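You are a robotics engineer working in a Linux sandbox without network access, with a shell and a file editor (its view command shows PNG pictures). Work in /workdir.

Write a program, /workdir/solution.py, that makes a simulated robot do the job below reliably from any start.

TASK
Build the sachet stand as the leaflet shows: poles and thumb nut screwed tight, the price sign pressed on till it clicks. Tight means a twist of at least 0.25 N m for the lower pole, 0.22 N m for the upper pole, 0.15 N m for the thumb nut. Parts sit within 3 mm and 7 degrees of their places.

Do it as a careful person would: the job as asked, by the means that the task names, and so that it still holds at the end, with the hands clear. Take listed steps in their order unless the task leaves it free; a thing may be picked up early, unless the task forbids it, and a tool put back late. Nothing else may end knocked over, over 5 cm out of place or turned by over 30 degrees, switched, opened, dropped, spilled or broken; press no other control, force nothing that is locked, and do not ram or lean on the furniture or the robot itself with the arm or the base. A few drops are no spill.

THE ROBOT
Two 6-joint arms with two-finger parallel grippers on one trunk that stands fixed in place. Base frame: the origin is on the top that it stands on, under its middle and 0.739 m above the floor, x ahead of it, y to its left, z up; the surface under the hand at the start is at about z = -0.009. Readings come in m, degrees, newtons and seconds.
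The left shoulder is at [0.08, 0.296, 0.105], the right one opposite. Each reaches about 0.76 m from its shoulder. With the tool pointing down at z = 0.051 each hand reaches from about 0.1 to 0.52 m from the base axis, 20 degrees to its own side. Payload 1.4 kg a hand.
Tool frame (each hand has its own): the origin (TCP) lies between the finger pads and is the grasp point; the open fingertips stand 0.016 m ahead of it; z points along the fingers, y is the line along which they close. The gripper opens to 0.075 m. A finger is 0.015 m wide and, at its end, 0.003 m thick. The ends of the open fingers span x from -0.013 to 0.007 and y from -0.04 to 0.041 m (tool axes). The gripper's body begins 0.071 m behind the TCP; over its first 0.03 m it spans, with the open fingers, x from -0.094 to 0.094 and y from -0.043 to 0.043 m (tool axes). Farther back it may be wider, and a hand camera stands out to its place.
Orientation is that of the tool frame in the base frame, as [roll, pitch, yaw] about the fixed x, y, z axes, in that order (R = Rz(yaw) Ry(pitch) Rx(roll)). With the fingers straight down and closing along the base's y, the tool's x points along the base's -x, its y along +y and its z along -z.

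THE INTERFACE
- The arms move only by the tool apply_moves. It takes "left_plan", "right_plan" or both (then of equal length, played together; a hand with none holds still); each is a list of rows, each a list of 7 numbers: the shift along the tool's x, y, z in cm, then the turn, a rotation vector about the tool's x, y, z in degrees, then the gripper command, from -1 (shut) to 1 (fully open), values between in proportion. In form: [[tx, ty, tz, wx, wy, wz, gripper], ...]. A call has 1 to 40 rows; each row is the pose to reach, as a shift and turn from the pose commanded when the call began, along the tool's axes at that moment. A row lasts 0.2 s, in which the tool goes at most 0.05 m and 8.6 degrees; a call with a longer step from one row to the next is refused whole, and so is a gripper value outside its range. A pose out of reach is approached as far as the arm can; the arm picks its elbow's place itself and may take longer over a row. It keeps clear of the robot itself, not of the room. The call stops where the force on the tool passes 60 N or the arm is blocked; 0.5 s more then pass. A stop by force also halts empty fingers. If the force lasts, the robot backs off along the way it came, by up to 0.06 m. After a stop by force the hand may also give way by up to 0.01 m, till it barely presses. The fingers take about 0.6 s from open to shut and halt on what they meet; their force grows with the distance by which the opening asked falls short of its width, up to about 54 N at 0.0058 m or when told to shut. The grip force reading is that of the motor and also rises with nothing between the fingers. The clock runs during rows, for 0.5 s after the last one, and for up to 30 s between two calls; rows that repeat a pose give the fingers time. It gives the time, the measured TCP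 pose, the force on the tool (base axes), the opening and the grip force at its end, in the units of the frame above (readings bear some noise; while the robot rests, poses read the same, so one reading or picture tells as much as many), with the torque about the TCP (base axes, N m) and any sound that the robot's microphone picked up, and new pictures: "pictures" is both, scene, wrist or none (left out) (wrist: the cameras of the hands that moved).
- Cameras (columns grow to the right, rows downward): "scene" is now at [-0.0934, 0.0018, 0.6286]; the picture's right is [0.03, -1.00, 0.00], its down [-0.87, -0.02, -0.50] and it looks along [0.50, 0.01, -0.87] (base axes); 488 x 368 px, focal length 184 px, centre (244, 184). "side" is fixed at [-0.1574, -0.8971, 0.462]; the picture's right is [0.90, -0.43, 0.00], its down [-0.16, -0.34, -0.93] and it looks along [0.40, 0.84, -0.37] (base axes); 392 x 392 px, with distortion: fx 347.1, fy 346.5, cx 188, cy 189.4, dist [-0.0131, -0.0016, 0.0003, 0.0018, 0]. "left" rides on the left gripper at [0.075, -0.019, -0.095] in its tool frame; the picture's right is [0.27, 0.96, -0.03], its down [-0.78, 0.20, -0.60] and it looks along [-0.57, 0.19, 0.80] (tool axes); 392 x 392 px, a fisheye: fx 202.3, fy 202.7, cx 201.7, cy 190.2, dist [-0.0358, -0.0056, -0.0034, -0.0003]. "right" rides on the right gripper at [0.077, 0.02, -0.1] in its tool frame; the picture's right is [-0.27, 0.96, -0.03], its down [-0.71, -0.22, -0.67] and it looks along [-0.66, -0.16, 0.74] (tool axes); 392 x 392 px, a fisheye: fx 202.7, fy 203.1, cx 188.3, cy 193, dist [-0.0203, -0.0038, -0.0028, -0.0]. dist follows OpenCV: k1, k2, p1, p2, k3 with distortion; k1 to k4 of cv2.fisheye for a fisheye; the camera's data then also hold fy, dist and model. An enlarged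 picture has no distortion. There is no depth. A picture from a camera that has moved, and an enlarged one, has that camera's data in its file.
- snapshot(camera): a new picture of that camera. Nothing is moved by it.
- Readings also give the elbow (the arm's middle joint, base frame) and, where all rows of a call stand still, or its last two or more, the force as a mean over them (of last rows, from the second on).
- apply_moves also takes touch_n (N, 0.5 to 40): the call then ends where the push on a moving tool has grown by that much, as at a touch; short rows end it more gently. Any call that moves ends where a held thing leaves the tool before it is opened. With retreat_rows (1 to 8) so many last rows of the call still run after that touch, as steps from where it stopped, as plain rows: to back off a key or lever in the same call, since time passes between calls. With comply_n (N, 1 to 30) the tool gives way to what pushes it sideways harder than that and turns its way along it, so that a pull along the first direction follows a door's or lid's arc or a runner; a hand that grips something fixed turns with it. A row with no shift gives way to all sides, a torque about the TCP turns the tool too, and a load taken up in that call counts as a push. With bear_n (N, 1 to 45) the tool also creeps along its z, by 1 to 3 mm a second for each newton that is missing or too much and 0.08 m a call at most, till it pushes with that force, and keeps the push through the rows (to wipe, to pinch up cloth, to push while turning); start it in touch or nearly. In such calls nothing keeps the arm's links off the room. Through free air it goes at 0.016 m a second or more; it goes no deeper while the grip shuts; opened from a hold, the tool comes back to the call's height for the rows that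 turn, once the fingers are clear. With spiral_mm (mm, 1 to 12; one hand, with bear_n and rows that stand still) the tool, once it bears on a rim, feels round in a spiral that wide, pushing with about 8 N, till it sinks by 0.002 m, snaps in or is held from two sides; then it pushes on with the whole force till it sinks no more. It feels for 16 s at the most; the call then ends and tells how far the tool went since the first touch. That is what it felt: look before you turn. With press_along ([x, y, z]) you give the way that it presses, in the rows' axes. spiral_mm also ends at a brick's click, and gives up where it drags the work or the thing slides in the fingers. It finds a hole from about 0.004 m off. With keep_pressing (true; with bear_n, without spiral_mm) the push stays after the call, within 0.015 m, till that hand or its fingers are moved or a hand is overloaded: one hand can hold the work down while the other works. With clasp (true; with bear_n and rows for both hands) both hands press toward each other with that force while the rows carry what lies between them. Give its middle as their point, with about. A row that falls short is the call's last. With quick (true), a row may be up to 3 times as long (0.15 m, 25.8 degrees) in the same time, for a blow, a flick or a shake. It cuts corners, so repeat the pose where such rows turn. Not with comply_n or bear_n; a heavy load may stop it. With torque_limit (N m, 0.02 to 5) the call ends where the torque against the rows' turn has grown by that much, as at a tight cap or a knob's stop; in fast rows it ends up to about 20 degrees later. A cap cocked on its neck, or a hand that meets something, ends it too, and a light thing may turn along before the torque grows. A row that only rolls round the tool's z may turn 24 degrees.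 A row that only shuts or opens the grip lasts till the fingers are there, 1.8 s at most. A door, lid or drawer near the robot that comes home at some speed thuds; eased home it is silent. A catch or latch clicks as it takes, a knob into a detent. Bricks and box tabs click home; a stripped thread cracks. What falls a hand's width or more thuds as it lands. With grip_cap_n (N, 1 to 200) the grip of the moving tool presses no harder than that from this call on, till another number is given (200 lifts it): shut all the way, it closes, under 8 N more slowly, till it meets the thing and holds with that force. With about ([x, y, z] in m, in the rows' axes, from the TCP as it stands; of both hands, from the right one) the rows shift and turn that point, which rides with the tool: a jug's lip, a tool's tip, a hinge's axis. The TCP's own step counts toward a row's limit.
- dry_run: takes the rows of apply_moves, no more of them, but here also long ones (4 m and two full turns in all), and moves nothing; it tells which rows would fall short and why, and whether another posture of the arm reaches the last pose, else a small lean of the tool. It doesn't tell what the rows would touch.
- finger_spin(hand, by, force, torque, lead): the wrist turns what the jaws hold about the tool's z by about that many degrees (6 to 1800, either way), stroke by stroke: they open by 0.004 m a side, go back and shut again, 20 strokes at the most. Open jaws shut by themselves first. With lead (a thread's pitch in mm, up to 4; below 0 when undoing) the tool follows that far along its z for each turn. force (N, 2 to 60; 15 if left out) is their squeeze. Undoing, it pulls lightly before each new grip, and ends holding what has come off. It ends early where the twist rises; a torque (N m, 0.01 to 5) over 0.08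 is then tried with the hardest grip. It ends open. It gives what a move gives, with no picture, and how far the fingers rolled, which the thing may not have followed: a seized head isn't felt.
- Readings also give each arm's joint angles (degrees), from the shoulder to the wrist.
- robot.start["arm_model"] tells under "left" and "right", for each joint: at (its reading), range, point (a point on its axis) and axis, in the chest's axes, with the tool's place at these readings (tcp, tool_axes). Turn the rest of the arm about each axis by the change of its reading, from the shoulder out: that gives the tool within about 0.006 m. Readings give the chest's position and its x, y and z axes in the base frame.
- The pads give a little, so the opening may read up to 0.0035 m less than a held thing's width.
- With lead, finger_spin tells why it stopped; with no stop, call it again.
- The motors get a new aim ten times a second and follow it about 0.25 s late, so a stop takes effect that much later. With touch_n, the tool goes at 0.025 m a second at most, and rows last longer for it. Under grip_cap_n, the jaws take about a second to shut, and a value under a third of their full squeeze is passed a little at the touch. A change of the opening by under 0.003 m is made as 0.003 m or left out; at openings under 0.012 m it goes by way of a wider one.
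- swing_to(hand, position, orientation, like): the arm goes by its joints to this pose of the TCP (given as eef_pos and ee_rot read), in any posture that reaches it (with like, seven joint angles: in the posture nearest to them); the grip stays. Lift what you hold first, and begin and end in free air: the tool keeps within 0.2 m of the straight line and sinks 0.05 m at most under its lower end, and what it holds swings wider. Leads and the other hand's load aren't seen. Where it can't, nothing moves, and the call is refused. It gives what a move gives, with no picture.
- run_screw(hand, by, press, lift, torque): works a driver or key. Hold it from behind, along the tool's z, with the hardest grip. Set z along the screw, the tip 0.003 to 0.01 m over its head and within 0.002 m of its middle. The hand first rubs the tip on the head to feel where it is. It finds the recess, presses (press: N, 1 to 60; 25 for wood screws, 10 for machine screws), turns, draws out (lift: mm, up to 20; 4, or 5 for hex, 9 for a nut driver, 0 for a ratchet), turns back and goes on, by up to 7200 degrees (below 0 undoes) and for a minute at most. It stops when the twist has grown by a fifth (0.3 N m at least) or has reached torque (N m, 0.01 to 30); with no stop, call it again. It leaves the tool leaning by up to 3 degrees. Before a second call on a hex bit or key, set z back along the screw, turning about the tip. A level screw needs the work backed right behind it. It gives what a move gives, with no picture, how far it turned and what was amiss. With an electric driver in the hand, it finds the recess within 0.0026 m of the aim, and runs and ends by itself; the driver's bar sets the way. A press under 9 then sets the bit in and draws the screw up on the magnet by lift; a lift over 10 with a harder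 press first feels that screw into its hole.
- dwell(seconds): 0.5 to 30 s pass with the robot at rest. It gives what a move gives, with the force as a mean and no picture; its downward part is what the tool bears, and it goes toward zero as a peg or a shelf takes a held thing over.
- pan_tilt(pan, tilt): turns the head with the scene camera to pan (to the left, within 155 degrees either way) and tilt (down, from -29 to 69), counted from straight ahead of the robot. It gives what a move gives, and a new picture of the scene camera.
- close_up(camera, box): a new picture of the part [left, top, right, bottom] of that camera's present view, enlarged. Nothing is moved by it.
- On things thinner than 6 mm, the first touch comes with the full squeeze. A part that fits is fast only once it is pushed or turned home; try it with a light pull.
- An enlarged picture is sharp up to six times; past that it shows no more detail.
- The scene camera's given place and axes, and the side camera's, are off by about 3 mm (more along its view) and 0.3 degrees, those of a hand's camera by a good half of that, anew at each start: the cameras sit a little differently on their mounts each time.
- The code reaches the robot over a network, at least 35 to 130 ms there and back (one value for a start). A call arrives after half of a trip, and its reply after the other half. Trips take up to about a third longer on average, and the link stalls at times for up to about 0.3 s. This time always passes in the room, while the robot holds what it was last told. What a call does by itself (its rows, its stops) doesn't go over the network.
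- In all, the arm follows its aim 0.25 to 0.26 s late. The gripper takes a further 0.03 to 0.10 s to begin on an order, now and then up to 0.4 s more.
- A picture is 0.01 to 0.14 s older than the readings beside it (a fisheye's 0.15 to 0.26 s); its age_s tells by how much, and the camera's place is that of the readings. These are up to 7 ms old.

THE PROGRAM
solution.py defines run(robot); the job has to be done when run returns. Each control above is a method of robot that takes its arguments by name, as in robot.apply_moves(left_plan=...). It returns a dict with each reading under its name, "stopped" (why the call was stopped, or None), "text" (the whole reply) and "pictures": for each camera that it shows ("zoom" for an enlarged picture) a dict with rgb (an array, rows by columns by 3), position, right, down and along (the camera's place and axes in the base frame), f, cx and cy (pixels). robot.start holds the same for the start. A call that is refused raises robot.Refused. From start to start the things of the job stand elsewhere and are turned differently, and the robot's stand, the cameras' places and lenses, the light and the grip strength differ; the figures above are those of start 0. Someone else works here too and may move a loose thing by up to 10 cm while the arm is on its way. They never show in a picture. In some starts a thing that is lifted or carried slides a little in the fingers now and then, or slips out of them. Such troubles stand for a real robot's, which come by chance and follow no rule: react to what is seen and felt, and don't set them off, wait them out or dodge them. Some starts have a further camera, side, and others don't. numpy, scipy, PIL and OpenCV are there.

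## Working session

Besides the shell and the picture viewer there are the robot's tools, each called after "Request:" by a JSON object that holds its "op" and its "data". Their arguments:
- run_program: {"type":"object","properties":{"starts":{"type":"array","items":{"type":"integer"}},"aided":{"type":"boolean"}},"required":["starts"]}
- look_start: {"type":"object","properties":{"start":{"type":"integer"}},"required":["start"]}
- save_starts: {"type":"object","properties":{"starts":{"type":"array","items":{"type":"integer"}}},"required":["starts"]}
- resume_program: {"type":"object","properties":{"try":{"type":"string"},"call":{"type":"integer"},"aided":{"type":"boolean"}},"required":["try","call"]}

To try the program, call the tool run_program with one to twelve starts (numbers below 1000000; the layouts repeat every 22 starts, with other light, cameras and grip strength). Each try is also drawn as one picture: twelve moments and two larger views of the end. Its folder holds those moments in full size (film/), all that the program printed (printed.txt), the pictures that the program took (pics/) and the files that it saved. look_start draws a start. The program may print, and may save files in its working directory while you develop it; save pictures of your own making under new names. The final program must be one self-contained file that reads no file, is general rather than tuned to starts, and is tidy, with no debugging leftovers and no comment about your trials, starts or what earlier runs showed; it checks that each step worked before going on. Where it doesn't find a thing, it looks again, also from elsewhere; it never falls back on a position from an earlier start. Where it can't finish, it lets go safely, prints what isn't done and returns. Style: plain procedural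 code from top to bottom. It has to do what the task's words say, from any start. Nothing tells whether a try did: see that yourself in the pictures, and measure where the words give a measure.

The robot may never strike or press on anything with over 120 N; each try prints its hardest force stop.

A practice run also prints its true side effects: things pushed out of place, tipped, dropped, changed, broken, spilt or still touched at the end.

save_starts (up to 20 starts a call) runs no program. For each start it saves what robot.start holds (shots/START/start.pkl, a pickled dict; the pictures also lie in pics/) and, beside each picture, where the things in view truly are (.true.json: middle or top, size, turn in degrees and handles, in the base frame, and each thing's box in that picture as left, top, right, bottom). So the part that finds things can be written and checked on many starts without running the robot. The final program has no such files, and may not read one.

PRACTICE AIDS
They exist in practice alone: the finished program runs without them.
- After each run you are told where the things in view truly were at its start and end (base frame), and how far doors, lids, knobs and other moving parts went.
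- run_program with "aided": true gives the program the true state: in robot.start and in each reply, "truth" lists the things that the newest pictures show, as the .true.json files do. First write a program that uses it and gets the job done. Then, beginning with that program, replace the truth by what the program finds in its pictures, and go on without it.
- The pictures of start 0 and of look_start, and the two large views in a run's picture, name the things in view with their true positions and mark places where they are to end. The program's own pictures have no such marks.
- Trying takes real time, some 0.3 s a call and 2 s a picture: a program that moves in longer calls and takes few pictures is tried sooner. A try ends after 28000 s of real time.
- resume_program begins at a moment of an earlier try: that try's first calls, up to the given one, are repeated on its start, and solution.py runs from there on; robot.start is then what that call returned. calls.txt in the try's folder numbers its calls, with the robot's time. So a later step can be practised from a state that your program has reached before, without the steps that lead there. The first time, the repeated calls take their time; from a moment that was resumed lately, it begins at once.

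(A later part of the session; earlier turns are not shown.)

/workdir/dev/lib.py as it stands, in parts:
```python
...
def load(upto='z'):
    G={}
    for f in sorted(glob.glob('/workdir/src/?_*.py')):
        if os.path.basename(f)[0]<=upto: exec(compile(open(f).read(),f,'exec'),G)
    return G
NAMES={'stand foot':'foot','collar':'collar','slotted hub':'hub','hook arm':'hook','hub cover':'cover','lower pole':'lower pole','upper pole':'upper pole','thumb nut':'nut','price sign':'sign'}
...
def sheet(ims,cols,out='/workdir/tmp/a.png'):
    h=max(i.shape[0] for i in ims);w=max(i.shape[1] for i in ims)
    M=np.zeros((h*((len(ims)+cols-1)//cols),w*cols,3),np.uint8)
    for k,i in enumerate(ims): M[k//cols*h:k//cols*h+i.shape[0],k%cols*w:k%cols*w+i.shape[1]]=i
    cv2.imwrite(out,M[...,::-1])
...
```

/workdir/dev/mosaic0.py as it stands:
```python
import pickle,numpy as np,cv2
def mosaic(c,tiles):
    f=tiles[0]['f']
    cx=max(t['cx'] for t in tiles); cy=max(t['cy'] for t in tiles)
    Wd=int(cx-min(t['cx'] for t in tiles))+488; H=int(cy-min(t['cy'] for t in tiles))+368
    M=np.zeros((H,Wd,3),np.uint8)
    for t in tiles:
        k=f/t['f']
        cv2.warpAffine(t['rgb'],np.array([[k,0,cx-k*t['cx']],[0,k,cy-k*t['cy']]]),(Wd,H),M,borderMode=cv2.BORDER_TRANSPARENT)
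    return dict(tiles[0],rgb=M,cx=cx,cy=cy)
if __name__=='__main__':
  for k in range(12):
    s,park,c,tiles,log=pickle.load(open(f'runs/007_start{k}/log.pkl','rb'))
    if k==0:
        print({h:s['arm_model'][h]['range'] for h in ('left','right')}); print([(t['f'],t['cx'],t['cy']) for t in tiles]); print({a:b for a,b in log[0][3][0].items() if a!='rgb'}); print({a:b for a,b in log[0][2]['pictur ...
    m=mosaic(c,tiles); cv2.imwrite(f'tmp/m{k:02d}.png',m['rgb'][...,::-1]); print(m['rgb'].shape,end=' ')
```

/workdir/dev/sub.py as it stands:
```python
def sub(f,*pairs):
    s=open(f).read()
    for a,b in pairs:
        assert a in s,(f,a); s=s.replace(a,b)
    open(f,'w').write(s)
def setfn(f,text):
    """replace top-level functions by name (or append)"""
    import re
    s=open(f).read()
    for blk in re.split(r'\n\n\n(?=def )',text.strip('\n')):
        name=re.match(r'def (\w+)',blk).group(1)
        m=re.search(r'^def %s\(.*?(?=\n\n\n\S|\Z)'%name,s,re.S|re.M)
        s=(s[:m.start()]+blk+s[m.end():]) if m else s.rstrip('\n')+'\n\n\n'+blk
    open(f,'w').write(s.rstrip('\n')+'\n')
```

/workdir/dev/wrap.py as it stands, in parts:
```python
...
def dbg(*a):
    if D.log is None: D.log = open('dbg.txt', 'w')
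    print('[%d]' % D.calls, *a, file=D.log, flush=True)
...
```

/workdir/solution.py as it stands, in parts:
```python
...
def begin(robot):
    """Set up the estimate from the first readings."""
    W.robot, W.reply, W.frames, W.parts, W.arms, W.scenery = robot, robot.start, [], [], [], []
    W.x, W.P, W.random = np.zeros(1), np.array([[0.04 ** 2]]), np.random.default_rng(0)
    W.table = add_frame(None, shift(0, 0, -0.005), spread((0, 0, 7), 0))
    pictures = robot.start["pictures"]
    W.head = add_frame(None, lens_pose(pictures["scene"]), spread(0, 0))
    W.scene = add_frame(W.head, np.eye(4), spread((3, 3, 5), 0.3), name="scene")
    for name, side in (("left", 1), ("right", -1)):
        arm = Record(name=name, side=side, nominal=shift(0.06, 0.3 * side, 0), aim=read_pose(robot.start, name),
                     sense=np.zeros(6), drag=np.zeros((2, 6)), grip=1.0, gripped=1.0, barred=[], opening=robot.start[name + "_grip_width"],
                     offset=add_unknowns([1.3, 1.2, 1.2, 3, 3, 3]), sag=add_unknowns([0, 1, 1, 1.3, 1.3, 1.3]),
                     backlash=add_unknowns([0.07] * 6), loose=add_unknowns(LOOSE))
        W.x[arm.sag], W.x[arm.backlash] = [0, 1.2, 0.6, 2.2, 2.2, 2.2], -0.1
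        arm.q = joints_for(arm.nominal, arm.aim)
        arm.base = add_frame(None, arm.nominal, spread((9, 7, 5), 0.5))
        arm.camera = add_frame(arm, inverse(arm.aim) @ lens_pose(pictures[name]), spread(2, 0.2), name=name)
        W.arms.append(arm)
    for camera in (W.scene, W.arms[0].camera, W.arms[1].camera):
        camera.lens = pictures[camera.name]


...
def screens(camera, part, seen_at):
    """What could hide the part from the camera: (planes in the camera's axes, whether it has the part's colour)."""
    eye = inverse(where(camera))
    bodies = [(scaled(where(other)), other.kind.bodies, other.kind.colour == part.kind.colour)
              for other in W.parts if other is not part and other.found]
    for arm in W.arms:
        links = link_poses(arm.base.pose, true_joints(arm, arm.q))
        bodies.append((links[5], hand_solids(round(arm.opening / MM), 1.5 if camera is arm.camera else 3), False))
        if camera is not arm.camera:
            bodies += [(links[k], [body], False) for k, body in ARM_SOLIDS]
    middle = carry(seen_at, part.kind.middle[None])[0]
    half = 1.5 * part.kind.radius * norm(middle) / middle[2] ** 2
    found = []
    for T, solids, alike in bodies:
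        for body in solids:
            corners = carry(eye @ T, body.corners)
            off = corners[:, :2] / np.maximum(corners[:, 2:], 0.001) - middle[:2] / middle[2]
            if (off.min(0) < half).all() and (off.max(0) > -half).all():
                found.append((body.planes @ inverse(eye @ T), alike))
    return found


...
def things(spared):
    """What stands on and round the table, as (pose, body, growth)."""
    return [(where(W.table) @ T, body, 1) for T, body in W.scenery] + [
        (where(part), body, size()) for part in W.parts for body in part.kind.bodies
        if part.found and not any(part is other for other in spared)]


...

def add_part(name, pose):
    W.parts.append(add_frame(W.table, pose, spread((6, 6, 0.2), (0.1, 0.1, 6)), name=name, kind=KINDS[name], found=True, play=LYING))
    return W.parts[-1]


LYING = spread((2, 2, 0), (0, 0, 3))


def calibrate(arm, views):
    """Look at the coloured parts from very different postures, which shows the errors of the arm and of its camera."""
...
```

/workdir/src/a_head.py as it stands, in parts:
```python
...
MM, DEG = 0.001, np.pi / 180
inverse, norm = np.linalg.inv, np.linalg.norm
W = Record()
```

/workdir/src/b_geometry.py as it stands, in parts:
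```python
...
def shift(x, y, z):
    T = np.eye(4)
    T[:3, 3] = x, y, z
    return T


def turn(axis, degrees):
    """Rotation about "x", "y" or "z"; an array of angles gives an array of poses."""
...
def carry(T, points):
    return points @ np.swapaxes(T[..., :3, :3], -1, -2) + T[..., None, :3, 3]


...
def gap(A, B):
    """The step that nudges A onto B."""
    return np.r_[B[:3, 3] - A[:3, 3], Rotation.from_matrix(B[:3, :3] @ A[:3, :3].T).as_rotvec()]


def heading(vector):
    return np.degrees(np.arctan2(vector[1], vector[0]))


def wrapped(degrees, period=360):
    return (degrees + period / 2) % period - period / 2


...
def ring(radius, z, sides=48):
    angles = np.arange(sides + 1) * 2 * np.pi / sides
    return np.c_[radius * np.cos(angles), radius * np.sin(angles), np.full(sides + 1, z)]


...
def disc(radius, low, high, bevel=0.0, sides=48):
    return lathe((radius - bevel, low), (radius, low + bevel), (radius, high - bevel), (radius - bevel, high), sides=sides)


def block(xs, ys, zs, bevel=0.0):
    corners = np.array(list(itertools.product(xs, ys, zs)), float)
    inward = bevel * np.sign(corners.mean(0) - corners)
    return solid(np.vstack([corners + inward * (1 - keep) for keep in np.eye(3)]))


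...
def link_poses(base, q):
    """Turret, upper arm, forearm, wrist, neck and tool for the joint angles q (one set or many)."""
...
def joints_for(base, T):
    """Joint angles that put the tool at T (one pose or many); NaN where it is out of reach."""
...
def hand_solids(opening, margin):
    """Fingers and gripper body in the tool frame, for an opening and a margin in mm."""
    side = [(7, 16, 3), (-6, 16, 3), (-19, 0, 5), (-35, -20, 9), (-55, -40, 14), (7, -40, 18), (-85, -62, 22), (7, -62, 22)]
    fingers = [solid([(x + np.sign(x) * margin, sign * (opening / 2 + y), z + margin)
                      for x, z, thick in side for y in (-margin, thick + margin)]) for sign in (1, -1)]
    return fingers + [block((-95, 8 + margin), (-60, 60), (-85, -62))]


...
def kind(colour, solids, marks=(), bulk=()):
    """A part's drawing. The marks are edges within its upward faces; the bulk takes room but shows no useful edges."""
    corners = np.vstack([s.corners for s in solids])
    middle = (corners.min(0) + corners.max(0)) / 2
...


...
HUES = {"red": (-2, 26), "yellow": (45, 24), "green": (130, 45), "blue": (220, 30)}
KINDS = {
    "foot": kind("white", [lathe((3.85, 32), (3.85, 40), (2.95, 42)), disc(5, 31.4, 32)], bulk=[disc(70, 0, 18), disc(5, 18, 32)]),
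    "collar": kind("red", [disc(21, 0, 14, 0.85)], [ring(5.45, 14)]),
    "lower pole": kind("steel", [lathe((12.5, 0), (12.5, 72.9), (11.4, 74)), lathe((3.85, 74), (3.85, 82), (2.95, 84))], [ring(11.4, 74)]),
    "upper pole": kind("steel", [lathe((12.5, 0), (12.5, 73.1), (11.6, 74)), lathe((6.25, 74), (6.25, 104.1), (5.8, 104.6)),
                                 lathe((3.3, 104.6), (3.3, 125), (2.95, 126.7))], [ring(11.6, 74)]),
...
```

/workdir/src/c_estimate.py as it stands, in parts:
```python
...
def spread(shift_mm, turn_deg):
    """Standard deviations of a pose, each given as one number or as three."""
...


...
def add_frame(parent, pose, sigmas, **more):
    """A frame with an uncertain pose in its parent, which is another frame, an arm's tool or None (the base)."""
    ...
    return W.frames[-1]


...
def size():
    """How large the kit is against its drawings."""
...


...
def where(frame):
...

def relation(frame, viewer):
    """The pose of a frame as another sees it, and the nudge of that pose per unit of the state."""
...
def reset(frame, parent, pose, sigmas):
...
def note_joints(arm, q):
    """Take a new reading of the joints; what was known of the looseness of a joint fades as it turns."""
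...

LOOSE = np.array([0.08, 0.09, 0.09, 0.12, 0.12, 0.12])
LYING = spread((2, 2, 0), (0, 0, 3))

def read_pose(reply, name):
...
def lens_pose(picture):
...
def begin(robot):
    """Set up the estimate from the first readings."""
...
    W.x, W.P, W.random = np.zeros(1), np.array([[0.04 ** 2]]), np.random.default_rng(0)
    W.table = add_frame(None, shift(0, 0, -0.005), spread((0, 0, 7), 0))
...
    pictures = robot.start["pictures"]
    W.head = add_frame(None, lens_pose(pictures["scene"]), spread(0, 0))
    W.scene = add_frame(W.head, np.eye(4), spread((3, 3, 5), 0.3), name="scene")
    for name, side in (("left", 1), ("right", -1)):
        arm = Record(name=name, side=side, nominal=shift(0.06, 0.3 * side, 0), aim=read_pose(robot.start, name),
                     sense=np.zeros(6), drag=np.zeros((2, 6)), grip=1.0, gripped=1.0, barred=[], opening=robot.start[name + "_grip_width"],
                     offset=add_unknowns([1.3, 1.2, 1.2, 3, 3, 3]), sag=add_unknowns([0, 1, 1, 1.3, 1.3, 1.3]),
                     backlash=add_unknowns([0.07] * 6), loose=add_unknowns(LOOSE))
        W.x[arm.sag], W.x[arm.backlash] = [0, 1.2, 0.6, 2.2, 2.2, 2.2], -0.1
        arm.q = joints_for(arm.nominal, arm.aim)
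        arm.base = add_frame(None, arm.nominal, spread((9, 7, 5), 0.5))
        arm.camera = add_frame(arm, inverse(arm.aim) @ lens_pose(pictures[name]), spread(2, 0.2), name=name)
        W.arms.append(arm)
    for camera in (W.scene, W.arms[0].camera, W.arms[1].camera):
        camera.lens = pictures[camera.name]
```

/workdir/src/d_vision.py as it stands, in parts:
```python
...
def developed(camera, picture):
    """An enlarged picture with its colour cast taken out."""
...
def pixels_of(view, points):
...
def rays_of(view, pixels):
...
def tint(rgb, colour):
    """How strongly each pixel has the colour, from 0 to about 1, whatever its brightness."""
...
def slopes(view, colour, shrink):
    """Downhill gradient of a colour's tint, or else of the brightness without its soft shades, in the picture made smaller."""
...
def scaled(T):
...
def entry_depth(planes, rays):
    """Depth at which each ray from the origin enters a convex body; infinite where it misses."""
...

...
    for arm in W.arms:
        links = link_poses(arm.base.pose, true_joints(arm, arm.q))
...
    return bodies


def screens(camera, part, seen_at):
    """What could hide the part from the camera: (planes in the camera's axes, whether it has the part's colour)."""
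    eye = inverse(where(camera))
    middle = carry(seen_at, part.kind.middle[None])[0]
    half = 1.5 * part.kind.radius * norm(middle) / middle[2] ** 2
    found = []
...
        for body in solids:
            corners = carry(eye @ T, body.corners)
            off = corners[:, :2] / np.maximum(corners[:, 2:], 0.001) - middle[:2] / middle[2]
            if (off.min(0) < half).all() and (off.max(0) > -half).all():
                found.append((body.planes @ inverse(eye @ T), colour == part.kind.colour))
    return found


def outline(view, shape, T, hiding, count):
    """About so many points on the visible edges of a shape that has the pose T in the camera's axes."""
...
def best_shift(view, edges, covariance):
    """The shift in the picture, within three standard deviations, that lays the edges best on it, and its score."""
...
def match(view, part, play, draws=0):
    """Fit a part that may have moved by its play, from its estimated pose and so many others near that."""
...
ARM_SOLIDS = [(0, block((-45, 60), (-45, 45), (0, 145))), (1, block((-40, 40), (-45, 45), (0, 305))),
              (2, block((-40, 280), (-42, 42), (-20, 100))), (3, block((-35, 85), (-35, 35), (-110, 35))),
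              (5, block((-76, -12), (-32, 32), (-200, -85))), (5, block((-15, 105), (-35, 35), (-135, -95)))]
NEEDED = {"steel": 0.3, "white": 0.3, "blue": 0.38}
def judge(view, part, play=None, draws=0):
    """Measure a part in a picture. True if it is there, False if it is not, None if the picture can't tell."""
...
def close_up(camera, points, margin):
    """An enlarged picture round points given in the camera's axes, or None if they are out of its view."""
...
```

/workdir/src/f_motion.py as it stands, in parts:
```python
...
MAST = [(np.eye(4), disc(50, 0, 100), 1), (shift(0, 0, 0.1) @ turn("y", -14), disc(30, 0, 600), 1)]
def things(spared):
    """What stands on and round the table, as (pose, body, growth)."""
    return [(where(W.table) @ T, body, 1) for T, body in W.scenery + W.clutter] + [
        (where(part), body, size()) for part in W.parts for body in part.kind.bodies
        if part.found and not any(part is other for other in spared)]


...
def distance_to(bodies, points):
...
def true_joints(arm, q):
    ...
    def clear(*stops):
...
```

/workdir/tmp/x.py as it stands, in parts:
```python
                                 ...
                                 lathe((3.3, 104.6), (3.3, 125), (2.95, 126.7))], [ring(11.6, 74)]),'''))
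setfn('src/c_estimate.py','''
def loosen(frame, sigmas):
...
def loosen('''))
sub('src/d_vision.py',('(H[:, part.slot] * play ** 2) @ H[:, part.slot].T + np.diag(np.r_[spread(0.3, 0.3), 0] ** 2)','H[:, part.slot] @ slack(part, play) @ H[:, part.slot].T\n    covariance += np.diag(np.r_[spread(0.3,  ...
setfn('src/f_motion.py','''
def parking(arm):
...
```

View /workdir/tmp/a.png

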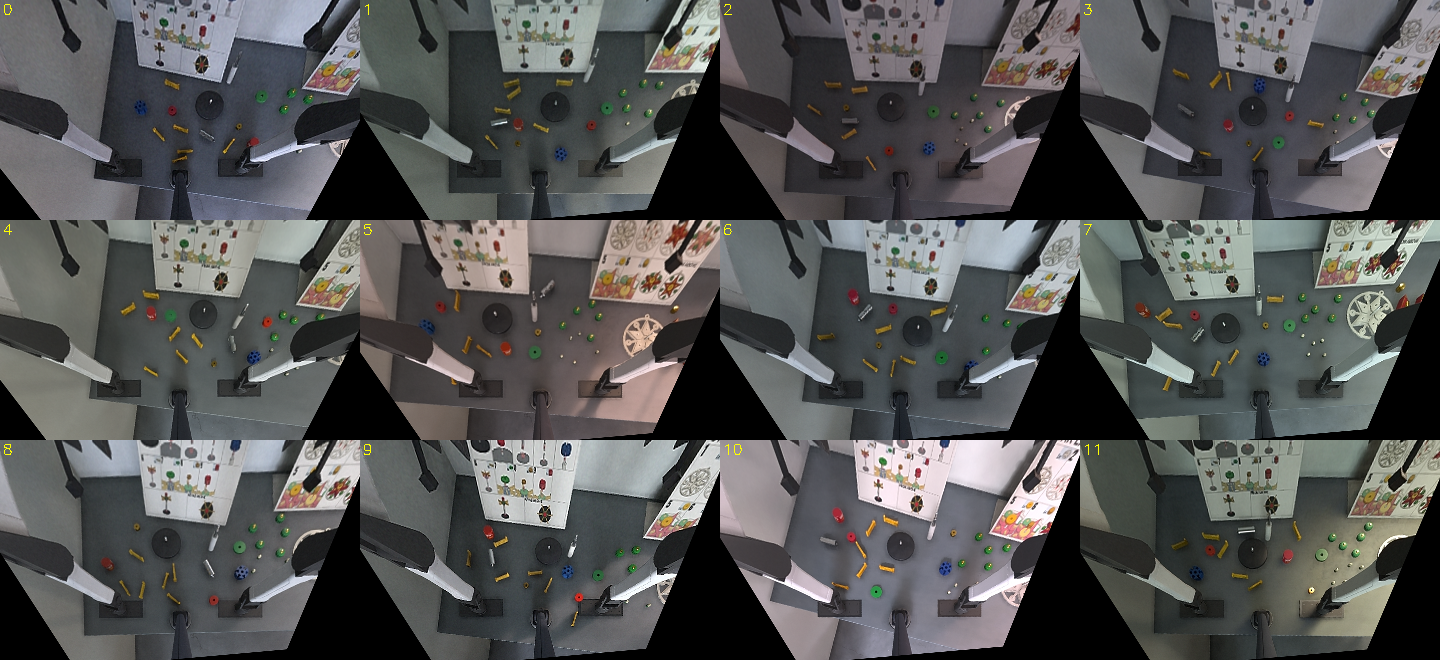

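```bash
cd /workdir && cat > src/g_find.py <<'E'


# ---------------------------------------------------------------- finding

CELL = 0.0025
PLAN = np.stack(np.meshgrid(np.arange(-0.06, 0.72, CELL), np.arange(-0.78, 0.84, CELL), 0, indexing="ij"), -1)[:, :, 0]
FOOT_PLATE = kind("steel", [disc(69, 17.5, 18)])
SIGN_BASE = kind("red", KINDS["sign"].solids, [ring(4, 33)])


def panorama():
    """The head's view of the table, joined from enlarged pictures."""
    height, width = W.scene.lens["rgb"].shape[:2]
    boxes = [np.array([x, y, x + 0.25, y + 0.25]) * [width, height, width, height] for x in (0.135, 0.375, 0.615) for y in (0.29, 0.53)]
    tiles = [W.robot.close_up(camera="scene", box=box.astype(int).tolist())["pictures"]["zoom"] for box in boxes]
    whole = dict(tiles[0], rgb=np.zeros((int(1.94 * height), int(2.9 * width), 3), np.uint8))
    for tile in tiles:
        k = whole["f"] / tile["f"]
        fitting = np.array([[k, 0, whole["cx"] - k * tile["cx"]], [0, k, whole["cy"] - k * tile["cy"]]])
        cv2.warpAffine(tile["rgb"], fitting, whole["rgb"].shape[1::-1], whole["rgb"], borderMode=cv2.BORDER_TRANSPARENT)
    return developed(W.scene, whole)


def from_above(view):
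    """The picture laid on the table's plan, with x along its rows; NaN where it doesn't reach."""
    pixels = pixels_of(view, carry(relation(W.table, view.camera)[0], PLAN.reshape(-1, 3)))
    return cv2.remap(cv2.GaussianBlur(view.rgb, (0, 0), 1), pixels.reshape(len(PLAN), -1, 2).astype(np.float32), None,
                     cv2.INTER_LINEAR, borderValue=(np.nan,) * 3)


def straight_edge(plan, facing, length, xs, ys):
    """The pose, within these bounds, of the best edge of this length beyond which it gets brighter, and its score (-1 to 1)."""
    level, best = np.log(plan.mean(2) + 25), []
    inside = (PLAN[..., :2] > [xs[0], ys[0]]).all(2) & (PLAN[..., :2] < [xs[1], ys[1]]).all(2)
    for angle in facing + np.arange(-25, 25.1, 0.7):
        across, along = turn("z", angle)[:2, :2].T
        rise = (across[0] * cv2.Sobel(level, -1, 0, 1, ksize=5) + across[1] * cv2.Sobel(level, -1, 1, 0, ksize=5)) / 128
        line = np.zeros((2 * int(length / CELL / 2) + 1,) * 2, np.float32)
        cv2.line(line, *[tuple(np.round(len(line) // 2 * (1 + way * along[::-1])).astype(int).tolist()) for way in (-1, 1)], 1)
        score = np.where(inside, cv2.filter2D(np.nan_to_num(np.clip(rise / 0.02 - 1, -1, 1)), -1, line / line.sum()), -1)
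        best.append((shift(*PLAN.reshape(-1, 3)[score.argmax()]) @ turn("z", angle), score.max()))
    return max(best, key=lambda edge: edge[1])


def map_room(view):
    """Find the side wall and the leaflets, which lean back from their lower edges."""
    plan = from_above(view)
    wall, score = straight_edge(plan, 90, 0.4, (0.3, 0.5), (0.3, 0.82))
    W.scenery = [(wall, block((8, 60), (-900, 900), (-50, 1200)))] * int(score > -0.3)
    dbg('WALL', score, wall[:2, 3], heading(wall[:, 0]))
    left = 0.45
    for _ in range(2):
        edge, score = straight_edge(plan, 0, 0.4, (0.3, 0.6), (left - 0.65, left))
        dbg('LEAFLET', score, edge[:2, 3], heading(edge[:, 0]))
        W.scenery += [(edge @ turn("y", 35), block((-3, 150), (-212, 212), (0, 320)))] * int(score > 0.1)
        left = edge[1, 3] - 0.45
    W.scenery += [(arm.nominal, block((-38, 38), (-102, 102), (0, 25))) for arm in W.arms]


def hidden(camera, points, spared=None):
    """Whether the robot or a known thing stands between the camera and each of these points of the table."""
    eye = inverse(where(camera))
    rays, depth = carry(eye @ where(W.table), points), np.ones(len(points))
    for T, solids, _ in blockers(camera, spared) + [(where(W.table) @ T, [body], False) for T, body in W.scenery + MAST[:1]]:
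        for body in solids:
            depth = np.minimum(depth, entry_depth(body.planes @ inverse(eye @ T), rays))
    return depth < 1


def map_clutter(view):
    """Take whatever else is coloured or brighter than the table for a low obstacle."""
    plan = np.nan_to_num(from_above(view))
    grey = plan.mean(2).clip(0, 255).astype(np.uint8)
    busy = (grey > 1.3 * cv2.medianBlur(grey, 41) + 12) | (np.max([tint(plan, colour) for colour in HUES], axis=0) > 0.33)
    covered = hidden(W.scene, PLAN[1::3, 1::3].reshape(-1, 3)).reshape(len(PLAN[1::3]), -1)
    covered = cv2.dilate(cv2.resize(covered.astype(np.uint8), grey.shape[::-1]) | (grey == 0), np.ones((7, 7)))
    outlines = cv2.findContours(cv2.dilate(busy.astype(np.uint8), np.ones((3, 3))), cv2.RETR_EXTERNAL, cv2.CHAIN_APPROX_NONE)[0]
    W.clutter = [(T, body) for T, body in W.clutter if hidden(W.scene, T[None, :3, 3])[0]]
    for line in outlines:
        (column, row), radius = cv2.minEnclosingCircle(line)
        if 2.2 < radius < 55 and cv2.contourArea(line) > 0.8 * radius ** 2 and covered[line[:, 0, 1], line[:, 0, 0]].mean() < 0.5:
            W.clutter.append((shift(*PLAN[round(row), round(column)]), disc(radius * CELL / MM, 0, 20, sides=8)))


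def resting(part, rotation):
    """The pose in which a part, so turned, lies on the plane z = 0 with its middle over the origin."""
    corners = carry(scaled(rotation), np.vstack([body.corners for body in part.kind.bodies]))
    return shift(*-carry(scaled(rotation), part.kind.middle[None])[0, :2], -corners[:, 2].min()) @ rotation


def tipped(part, angle):
    """The rest of a part that has tipped over by this angle."""
    return resting(part, turn("y", abs(angle) / 40) @ turn("x", angle) if part.name == "hook" else turn("y", angle))


def on_plane(view, pixels, height):
    """The points at a height over the table that these pixels show."""
    eye = relation(view.camera, W.table)[0]
    rays = rays_of(view, pixels) @ eye[:3, :3].T
    return eye[:3, 3] + rays * (height - eye[2, 3]) / rays[:, 2:]


def guesses(view, part, spots):
    """Scored poses near the spots where the part's outline lies on edges of the picture, for each way that it can rest."""
    shape, eye = FOOT_PLATE if part.name == "foot" else part.kind, relation(W.table, view.camera)[0]
    slope = slopes(view, shape.colour, 2) @ [1, 1j]
    grain = slope ** 2 / (np.abs(slope) ** 2 + (0.05 if shape.colour in HUES else 0.02) ** 2)
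    long = part.name == "hook" or part.name.endswith("pole")
    rests = [(angle, tipped(part, angle)) for angle in {"foot": [0], "hook": [0, 90, -90]}.get(part.name, [0, 90])]
    for spot, seen in zip(spots, carry(eye, spots + [0, 0, 0.012])):
        pixel, reach = pixels_of(view, seen[None])[0], 0.024 * view.f / seen[2]
        (left, top), (right, bottom) = (np.maximum([pixel - reach, pixel + reach], 0) / 2).astype(int)
        near = grain[top:bottom, left:right]
        if near.size and (np.abs(near).mean() > 0.03 or part.name == "foot"):
            across = np.angle(near.sum()) / 2
            way = heading(np.subtract(*on_plane(view, np.array([pixel, pixel + [-np.sin(across), np.cos(across)]]), 0.012)))
            for angle, rest in rests:
                for yaw in [0] if not angle and part.name != "hook" else [way, way + 180] if long else range(0, 180, 30):
                    pose = shift(*spot) @ turn("z", yaw) @ rest
                    edges = outline(view, shape, eye @ pose, [], 60)
                    if edges.share > 0.5:
                        moved, score = best_shift(view, edges, np.eye(2) * (reach / 3) ** 2)
                        middle = carry(scaled(pose), shape.middle[None])
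                        step = on_plane(view, pixels_of(view, carry(eye, middle)) + moved, middle[0, 2]) - middle
                        yield score, angle, shift(*step[0]) @ pose


def place_of(part, pose):
    return carry(scaled(pose), part.kind.middle[None])[0]


def sightings(view, part, spots):
    """The best of those guesses, fitted to the picture: (score, part's name, pose on the table)."""
    tried = []
    for score, angle, pose in sorted(guesses(view, part, spots), key=lambda guess: -guess[0]):
        alike = [other for other in tried if norm(place_of(part, other) - place_of(part, pose)) < 0.015]
        if score > 0.2 and len(alike) < 4 and all(norm(gap(other, pose)[3:]) > 20 * DEG for other in alike):
            tried.append(pose)
            reset(part, W.table, pose, FRESH)
            fit = match(view, part, LYING, 8 if part.name == "hub" else 2)
            if fit and fit.share > 0.4:
                support = score if part.name == "foot" else fit.support * fit.share ** 0.3
                yield support - 0.03 * bool(angle), part.name, relation(view.camera, W.table)[0] @ fit.pose
            if len(tried) == (40 if part.name == "hook" else 7):
                return


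FRESH = spread((3, 3, 0.2), (0.1, 0.1, 8))


def scan(view, spots):
    """Look for all missing parts at those of the spots that the picture shows. Returns the other spots."""
    seen = carry(relation(W.table, view.camera)[0], spots)
    pixels = pixels_of(view, seen)
    shown = ((pixels > 0) & (pixels < view.rgb.shape[1::-1])).all(1) & ~hidden(view.camera, spots + [0, 0, 0.012])
    for colours in (HUES, ("white", "steel")):
        free = spots[shown & ~hidden(view.camera, spots + [0, 0, 0.012])]
        missing = {part.name: part for part in W.parts if not part.found and part.kind.colour in colours}
        options = [option for part in missing.values() for option in sightings(view, part, free)]
        for score, name, pose in sorted(options, key=lambda option: -option[0]):
            part = next((part for part in W.parts if part.name == name and not part.found), None)
            taken = [(where(other), body, size()) for other in W.parts if other.found for body in other.kind.bodies]
            ok = part and score > NEEDED.get(part.kind.colour, 0.45) + 0.08 and distance_to(taken, place_of(part, where(W.table) @ pose)[None])[0] > 2 * MM
            dbg('OPTION', name, round(score, 2), pose[:3, 3], round(heading(pose[:, 0])), round(pose[2, 2], 1), bool(ok))
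            if ok:
                reset(part, W.table, pose, FRESH)
                part.found = judge(view, part) is not False
    return spots[~shown]
E
cat > tmp/p.py <<'E'
import sys; sys.path.insert(0,'dev')
from sub import *
sub('src/d_vision.py',
('''def screens(camera, part, seen_at):
    """What could hide the part from the camera: (planes in the camera's axes, whether it has the part's colour)."""
    eye = inverse(where(camera))
    bodies = [(scaled(where(other)), other.kind.bodies, other.kind.colour == part.kind.colour)
              for other in W.parts if other is not part and other.found]
    for arm in W.arms:
        links = link_poses(arm.base.pose, true_joints(arm, arm.q))
        bodies.append((links[5], hand_solids(round(arm.opening / MM), 1.5 if camera is arm.camera else 3), False))
        if camera is not arm.camera:
            bodies += [(links[k], [body], False) for k, body in ARM_SOLIDS]
''','''def blockers(camera, spared):
    """The arms and the known parts, as (pose, bodies, colour)."""
    bodies = [(scaled(where(part)), part.kind.bodies, part.kind.colour) for part in W.parts if part.found and part is not spared]
    for arm in W.arms:
        links = link_poses(arm.base.pose, true_joints(arm, arm.q))
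        bodies.append((links[5], hand_solids(round(arm.opening / MM), 1.5 if camera is arm.camera else 3), None))
        bodies += [(links[k], [body], None) for k, body in ARM_SOLIDS if k < 2 or camera is not arm.camera]
    return bodies


def screens(camera, part, seen_at):
    """What could hide the part from the camera: (planes in the camera's axes, whether it has the part's colour)."""
    eye = inverse(where(camera))
'''),
("    for T, solids, alike in bodies:\n","    for T, solids, colour in blockers(camera, part):\n"),
("inverse(eye @ T), alike))","inverse(eye @ T), colour == part.kind.colour))"))
sub('src/f_motion.py',
("for T, body in W.scenery] + [","for T, body in W.scenery + W.clutter] + ["),
('''def add_part(name, pose):
    W.parts.append(add_frame(W.table, pose, spread((6, 6, 0.2), (0.1, 0.1, 6)), name=name, kind=KINDS[name], found=True, play=LYING))
    return W.parts[-1]


LYING = spread((2, 2, 0), (0, 0, 3))


''',''))
sub('src/g_find.py',("for T, body in W.scenery + MAST[:1]]","for T, body, *_ in W.scenery + MAST[:1]]"))
sub('src/c_estimate.py',
("W.robot, W.reply, W.frames, W.parts, W.arms, W.scenery = robot, robot.start, [], [], [], []","W.robot, W.reply, W.frames, W.arms, W.scenery, W.clutter = robot, robot.start, [], [], [], []"),
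('''    pictures = robot.start["pictures"]
''','''    W.parts = [add_frame(W.table, np.eye(4), LYING, name=name, kind=KINDS[name], found=False, play=LYING) for name in [*KINDS] + ["hook"] * 5]
    pictures = robot.start["pictures"]
'''),
("LOOSE = np.array([0.08, 0.09, 0.09, 0.12, 0.12, 0.12])","LOOSE = np.array([0.08, 0.09, 0.09, 0.12, 0.12, 0.12])\nLYING = spread((2, 2, 0), (0, 0, 3))"))
E
python tmp/p.py; cat > dev/tf.py <<'E'
import sys,time; sys.path.insert(0,'dev')
from lib import *
from mosaic0 import mosaic
G=load(); globals().update(G); np.set_printoptions(precision=3,suppress=True,linewidth=170)
LOG=[]; G['dbg']=lambda *a: LOG.append(a)
ims=[]
for k in map(int,sys.argv[1:]):
    s,park_,c,tiles,log=pickle.load(open(f'runs/007_start{k}/log.pkl','rb')); LOG.clear()
    begin(Record(start=s)); 
    for a in W.arms: note_joints(a,joints_for(a.nominal,read_pose(park_,a.name))); a.opening=park_[a.name+'_grip_width']
    W.head.pose=lens_pose(tiles[0]); view=developed(W.scene,mosaic(c,tiles)); t0=time.time()
    map_room(view); t1=time.time(); rest=scan(view,PLAN[::12,::12].reshape(-1,3)); t2=time.time(); map_clutter(view)
    print(k,'t %.1f %.1f %.1f'%(t1-t0,t2-t1,time.time()-t2),'size %.3f'%size(),[(l[0][0],round(float(l[1]),2)) for l in LOG[:3]],'missing',[p.name for p in W.parts if not p.found], 'clutter',len(W.clutter))
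    T=park_.get('truth') or c.get('truth') or s['truth']
    for p in W.parts:
        if p.found:
            m=place_of(p,where(p)); t=min([t for t in T if NAMES.get(t['name'])==p.name],key=lambda t:norm(m-t['centre']),default=None)
            if t is None or norm((m-t['centre'])[:2])>.012 or (t['tilt']>45)!=(where(p)[2,2]<.5) or p.name=='hook' and abs(wrapped(heading(where(p)[:,0])-t['yaw']))>6: print('   BAD',p.name,m,round(where(p)[2,2],1),round(heading(where(p)[:,0])),t and (t['centre'],t['yaw'],t['tilt']))
    out=''
    for n in KINDS:
        o=[l for l in LOG if l[0]=='OPTION' and l[1]==n]; acc=[l for l in o if l[-1]]
        far=[l[2] for l in o if all(norm(l[3]-a[3])>.085 for a in acc)]
        out+='%s %s/%s/%s  '%(n[:3],min([l[2] for l in acc],default='-'),max([l[2] for l in o if not l[-1]],default='-'),max(far,default='-'))
    print('   ',out.replace('0.','.'))
    im=np.nan_to_num(from_above(view)).clip(0,255).astype(np.uint8)
    for T_,b,g in things(()):
        P=carry(inverse(where(W.table))@T_,b.corners*g); P=P[P[:,2]<.03]
        if len(P): cv2.polylines(im,[cv2.convexHull(((P[:,1::-1]-PLAN[0,0,1::-1])/CELL).astype(np.int32))],True,(255,0,255))
    ims.append(im[::-1,::-1])
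sheet(ims[:6],2)
E
python dev/tf.py 0 3 5 7 9 11
```

```text
0 t 1.8 14.2 0.4 size 0.995 [('W', 1.0), ('L', 1.0), ('L', 0.13)] missing ['sign'] clutter 3
    foo .81/.43/.43  col .91/.33/-  low .7/.7/.7  upp .7/.57/.39  hub .65/.35/.14  hoo .86/.88/.85  cov .79/.65/.49  nut .76/.48/.39  sig .54/.46/-  
3 t 1.7 16.7 0.4 size 1.001 [('W', 0.92), ('L', 1.0), ('L', 0.18)] missing [] clutter 6
   BAD lower pole [0.341 0.368 0.011] -0.0 -93 ([0.328, 0.356, 0.011], -124.0, 90)
   BAD hook [0.528 0.395 0.001] 1.0 -113 ([0.509, 0.384, 0.012], -112.0, 0)
   BAD hook [ 0.503  0.16  -0.008] 1.0 -171 ([0.475, 0.152, 0.012], -171.0, 0)
    foo .71/.45/.45  col .89/.42/.42  low .65/.71/.71  upp .76/.53/.5  hub .71/.7/-  hoo .86/.87/.85  cov .82/.4/.4  nut .76/.58/.58  sig .8/.54/.54  
5 t 1.8 15.2 0.4 size 1.052 [('W', 0.61), ('L', 1.0), ('L', 0.78)] missing ['hub'] clutter 14
   BAD lower pole [ 0.552 -0.038  0.005] -0.0 164 ([0.542, -0.029, 0.01], 138.0, 90)
   BAD hook [0.23  0.268 0.028] 1.0 -126 ([0.242, 0.278, 0.011], -126.0, 0)
   BAD hook [ 0.507  0.424 -0.016] 1.0 -6 ([0.487, 0.411, 0.011], -7.0, 0)
   BAD hook [0.273 0.363 0.005] 1.0 -19 ([0.273, 0.361, 0.011], 160.0, 0)
    foo .88/.46/.46  col .81/.65/.42  low .7/.68/.68  upp .73/.5/.5  hub -/.13/.13  hoo .67/.84/.24  cov .86/.26/.26  nut .71/.45/.45  sig .78/.46/.4  
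7 t 1.8 21.4 0.5 size 1.025 [('W', 0.47), ('L', 1.0), ('L', 0.76)] missing [] clutter 11
   BAD hook [0.356 0.419 0.025] 1.0 83 ([0.371, 0.433, 0.005], 83.0, 0)
   BAD hook [0.415 0.467 0.017] 1.0 128 ([0.424, 0.476, 0.005], 128.0, 0)
    foo .79/.63/.63  col .9/.82/.46  low .77/.71/.7  upp .76/.55/.41  hub .72/.21/-  hoo .86/.88/.7  cov .84/.35/.35  nut .77/.47/.47  sig .62/.56/.44  
9 t 1.9 21.2 0.4 size 0.962 [('W', 0.99), ('L', 1.0), ('L', 0.34)] missing [] clutter 4
   BAD lower pole [ 0.443 -0.542  0.009] 0.0 -68 ([0.298, 0.24, 0.006], -172.0, 90)
   BAD hub [ 0.246 -0.137 -0.01 ] 1.0 -3 ([0.234, -0.133, 0.004], -2.0, 0)
   BAD hook [ 0.181 -0.04  -0.018] 1.0 -25 ([0.167, -0.038, 0.006], -26.0, 0)
    foo .55/.46/.46  col .77/.54/.54  low .58/.69/.69  upp .75/.42/.42  hub .71/.23/.1  hoo .81/.84/.81  cov .8/.33/.33  nut .74/.39/.38  sig .83/.7/.54  
11 t 1.9 17.2 0.4 size 1.035 [('W', 0.71), ('L', 1.0), ('L', 0.31)] missing ['nut'] clutter 4
   BAD hook [ 0.424 -0.174  0.023] 1.0 23 ([0.437, -0.171, 0.008], 24.0, 0)
   BAD hook [0.363 0.388 0.02 ] 1.0 -67 ([0.373, 0.403, 0.008], -66.0, 0)
    foo .74/.39/.39  col .87/.45/.45  low .71/.68/.59  upp .73/.51/.5  hub .7/.22/.12  hoo .85/.87/-  cov .72/.37/.37  nut -/.48/.48  sig .7/.55/.55  
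```

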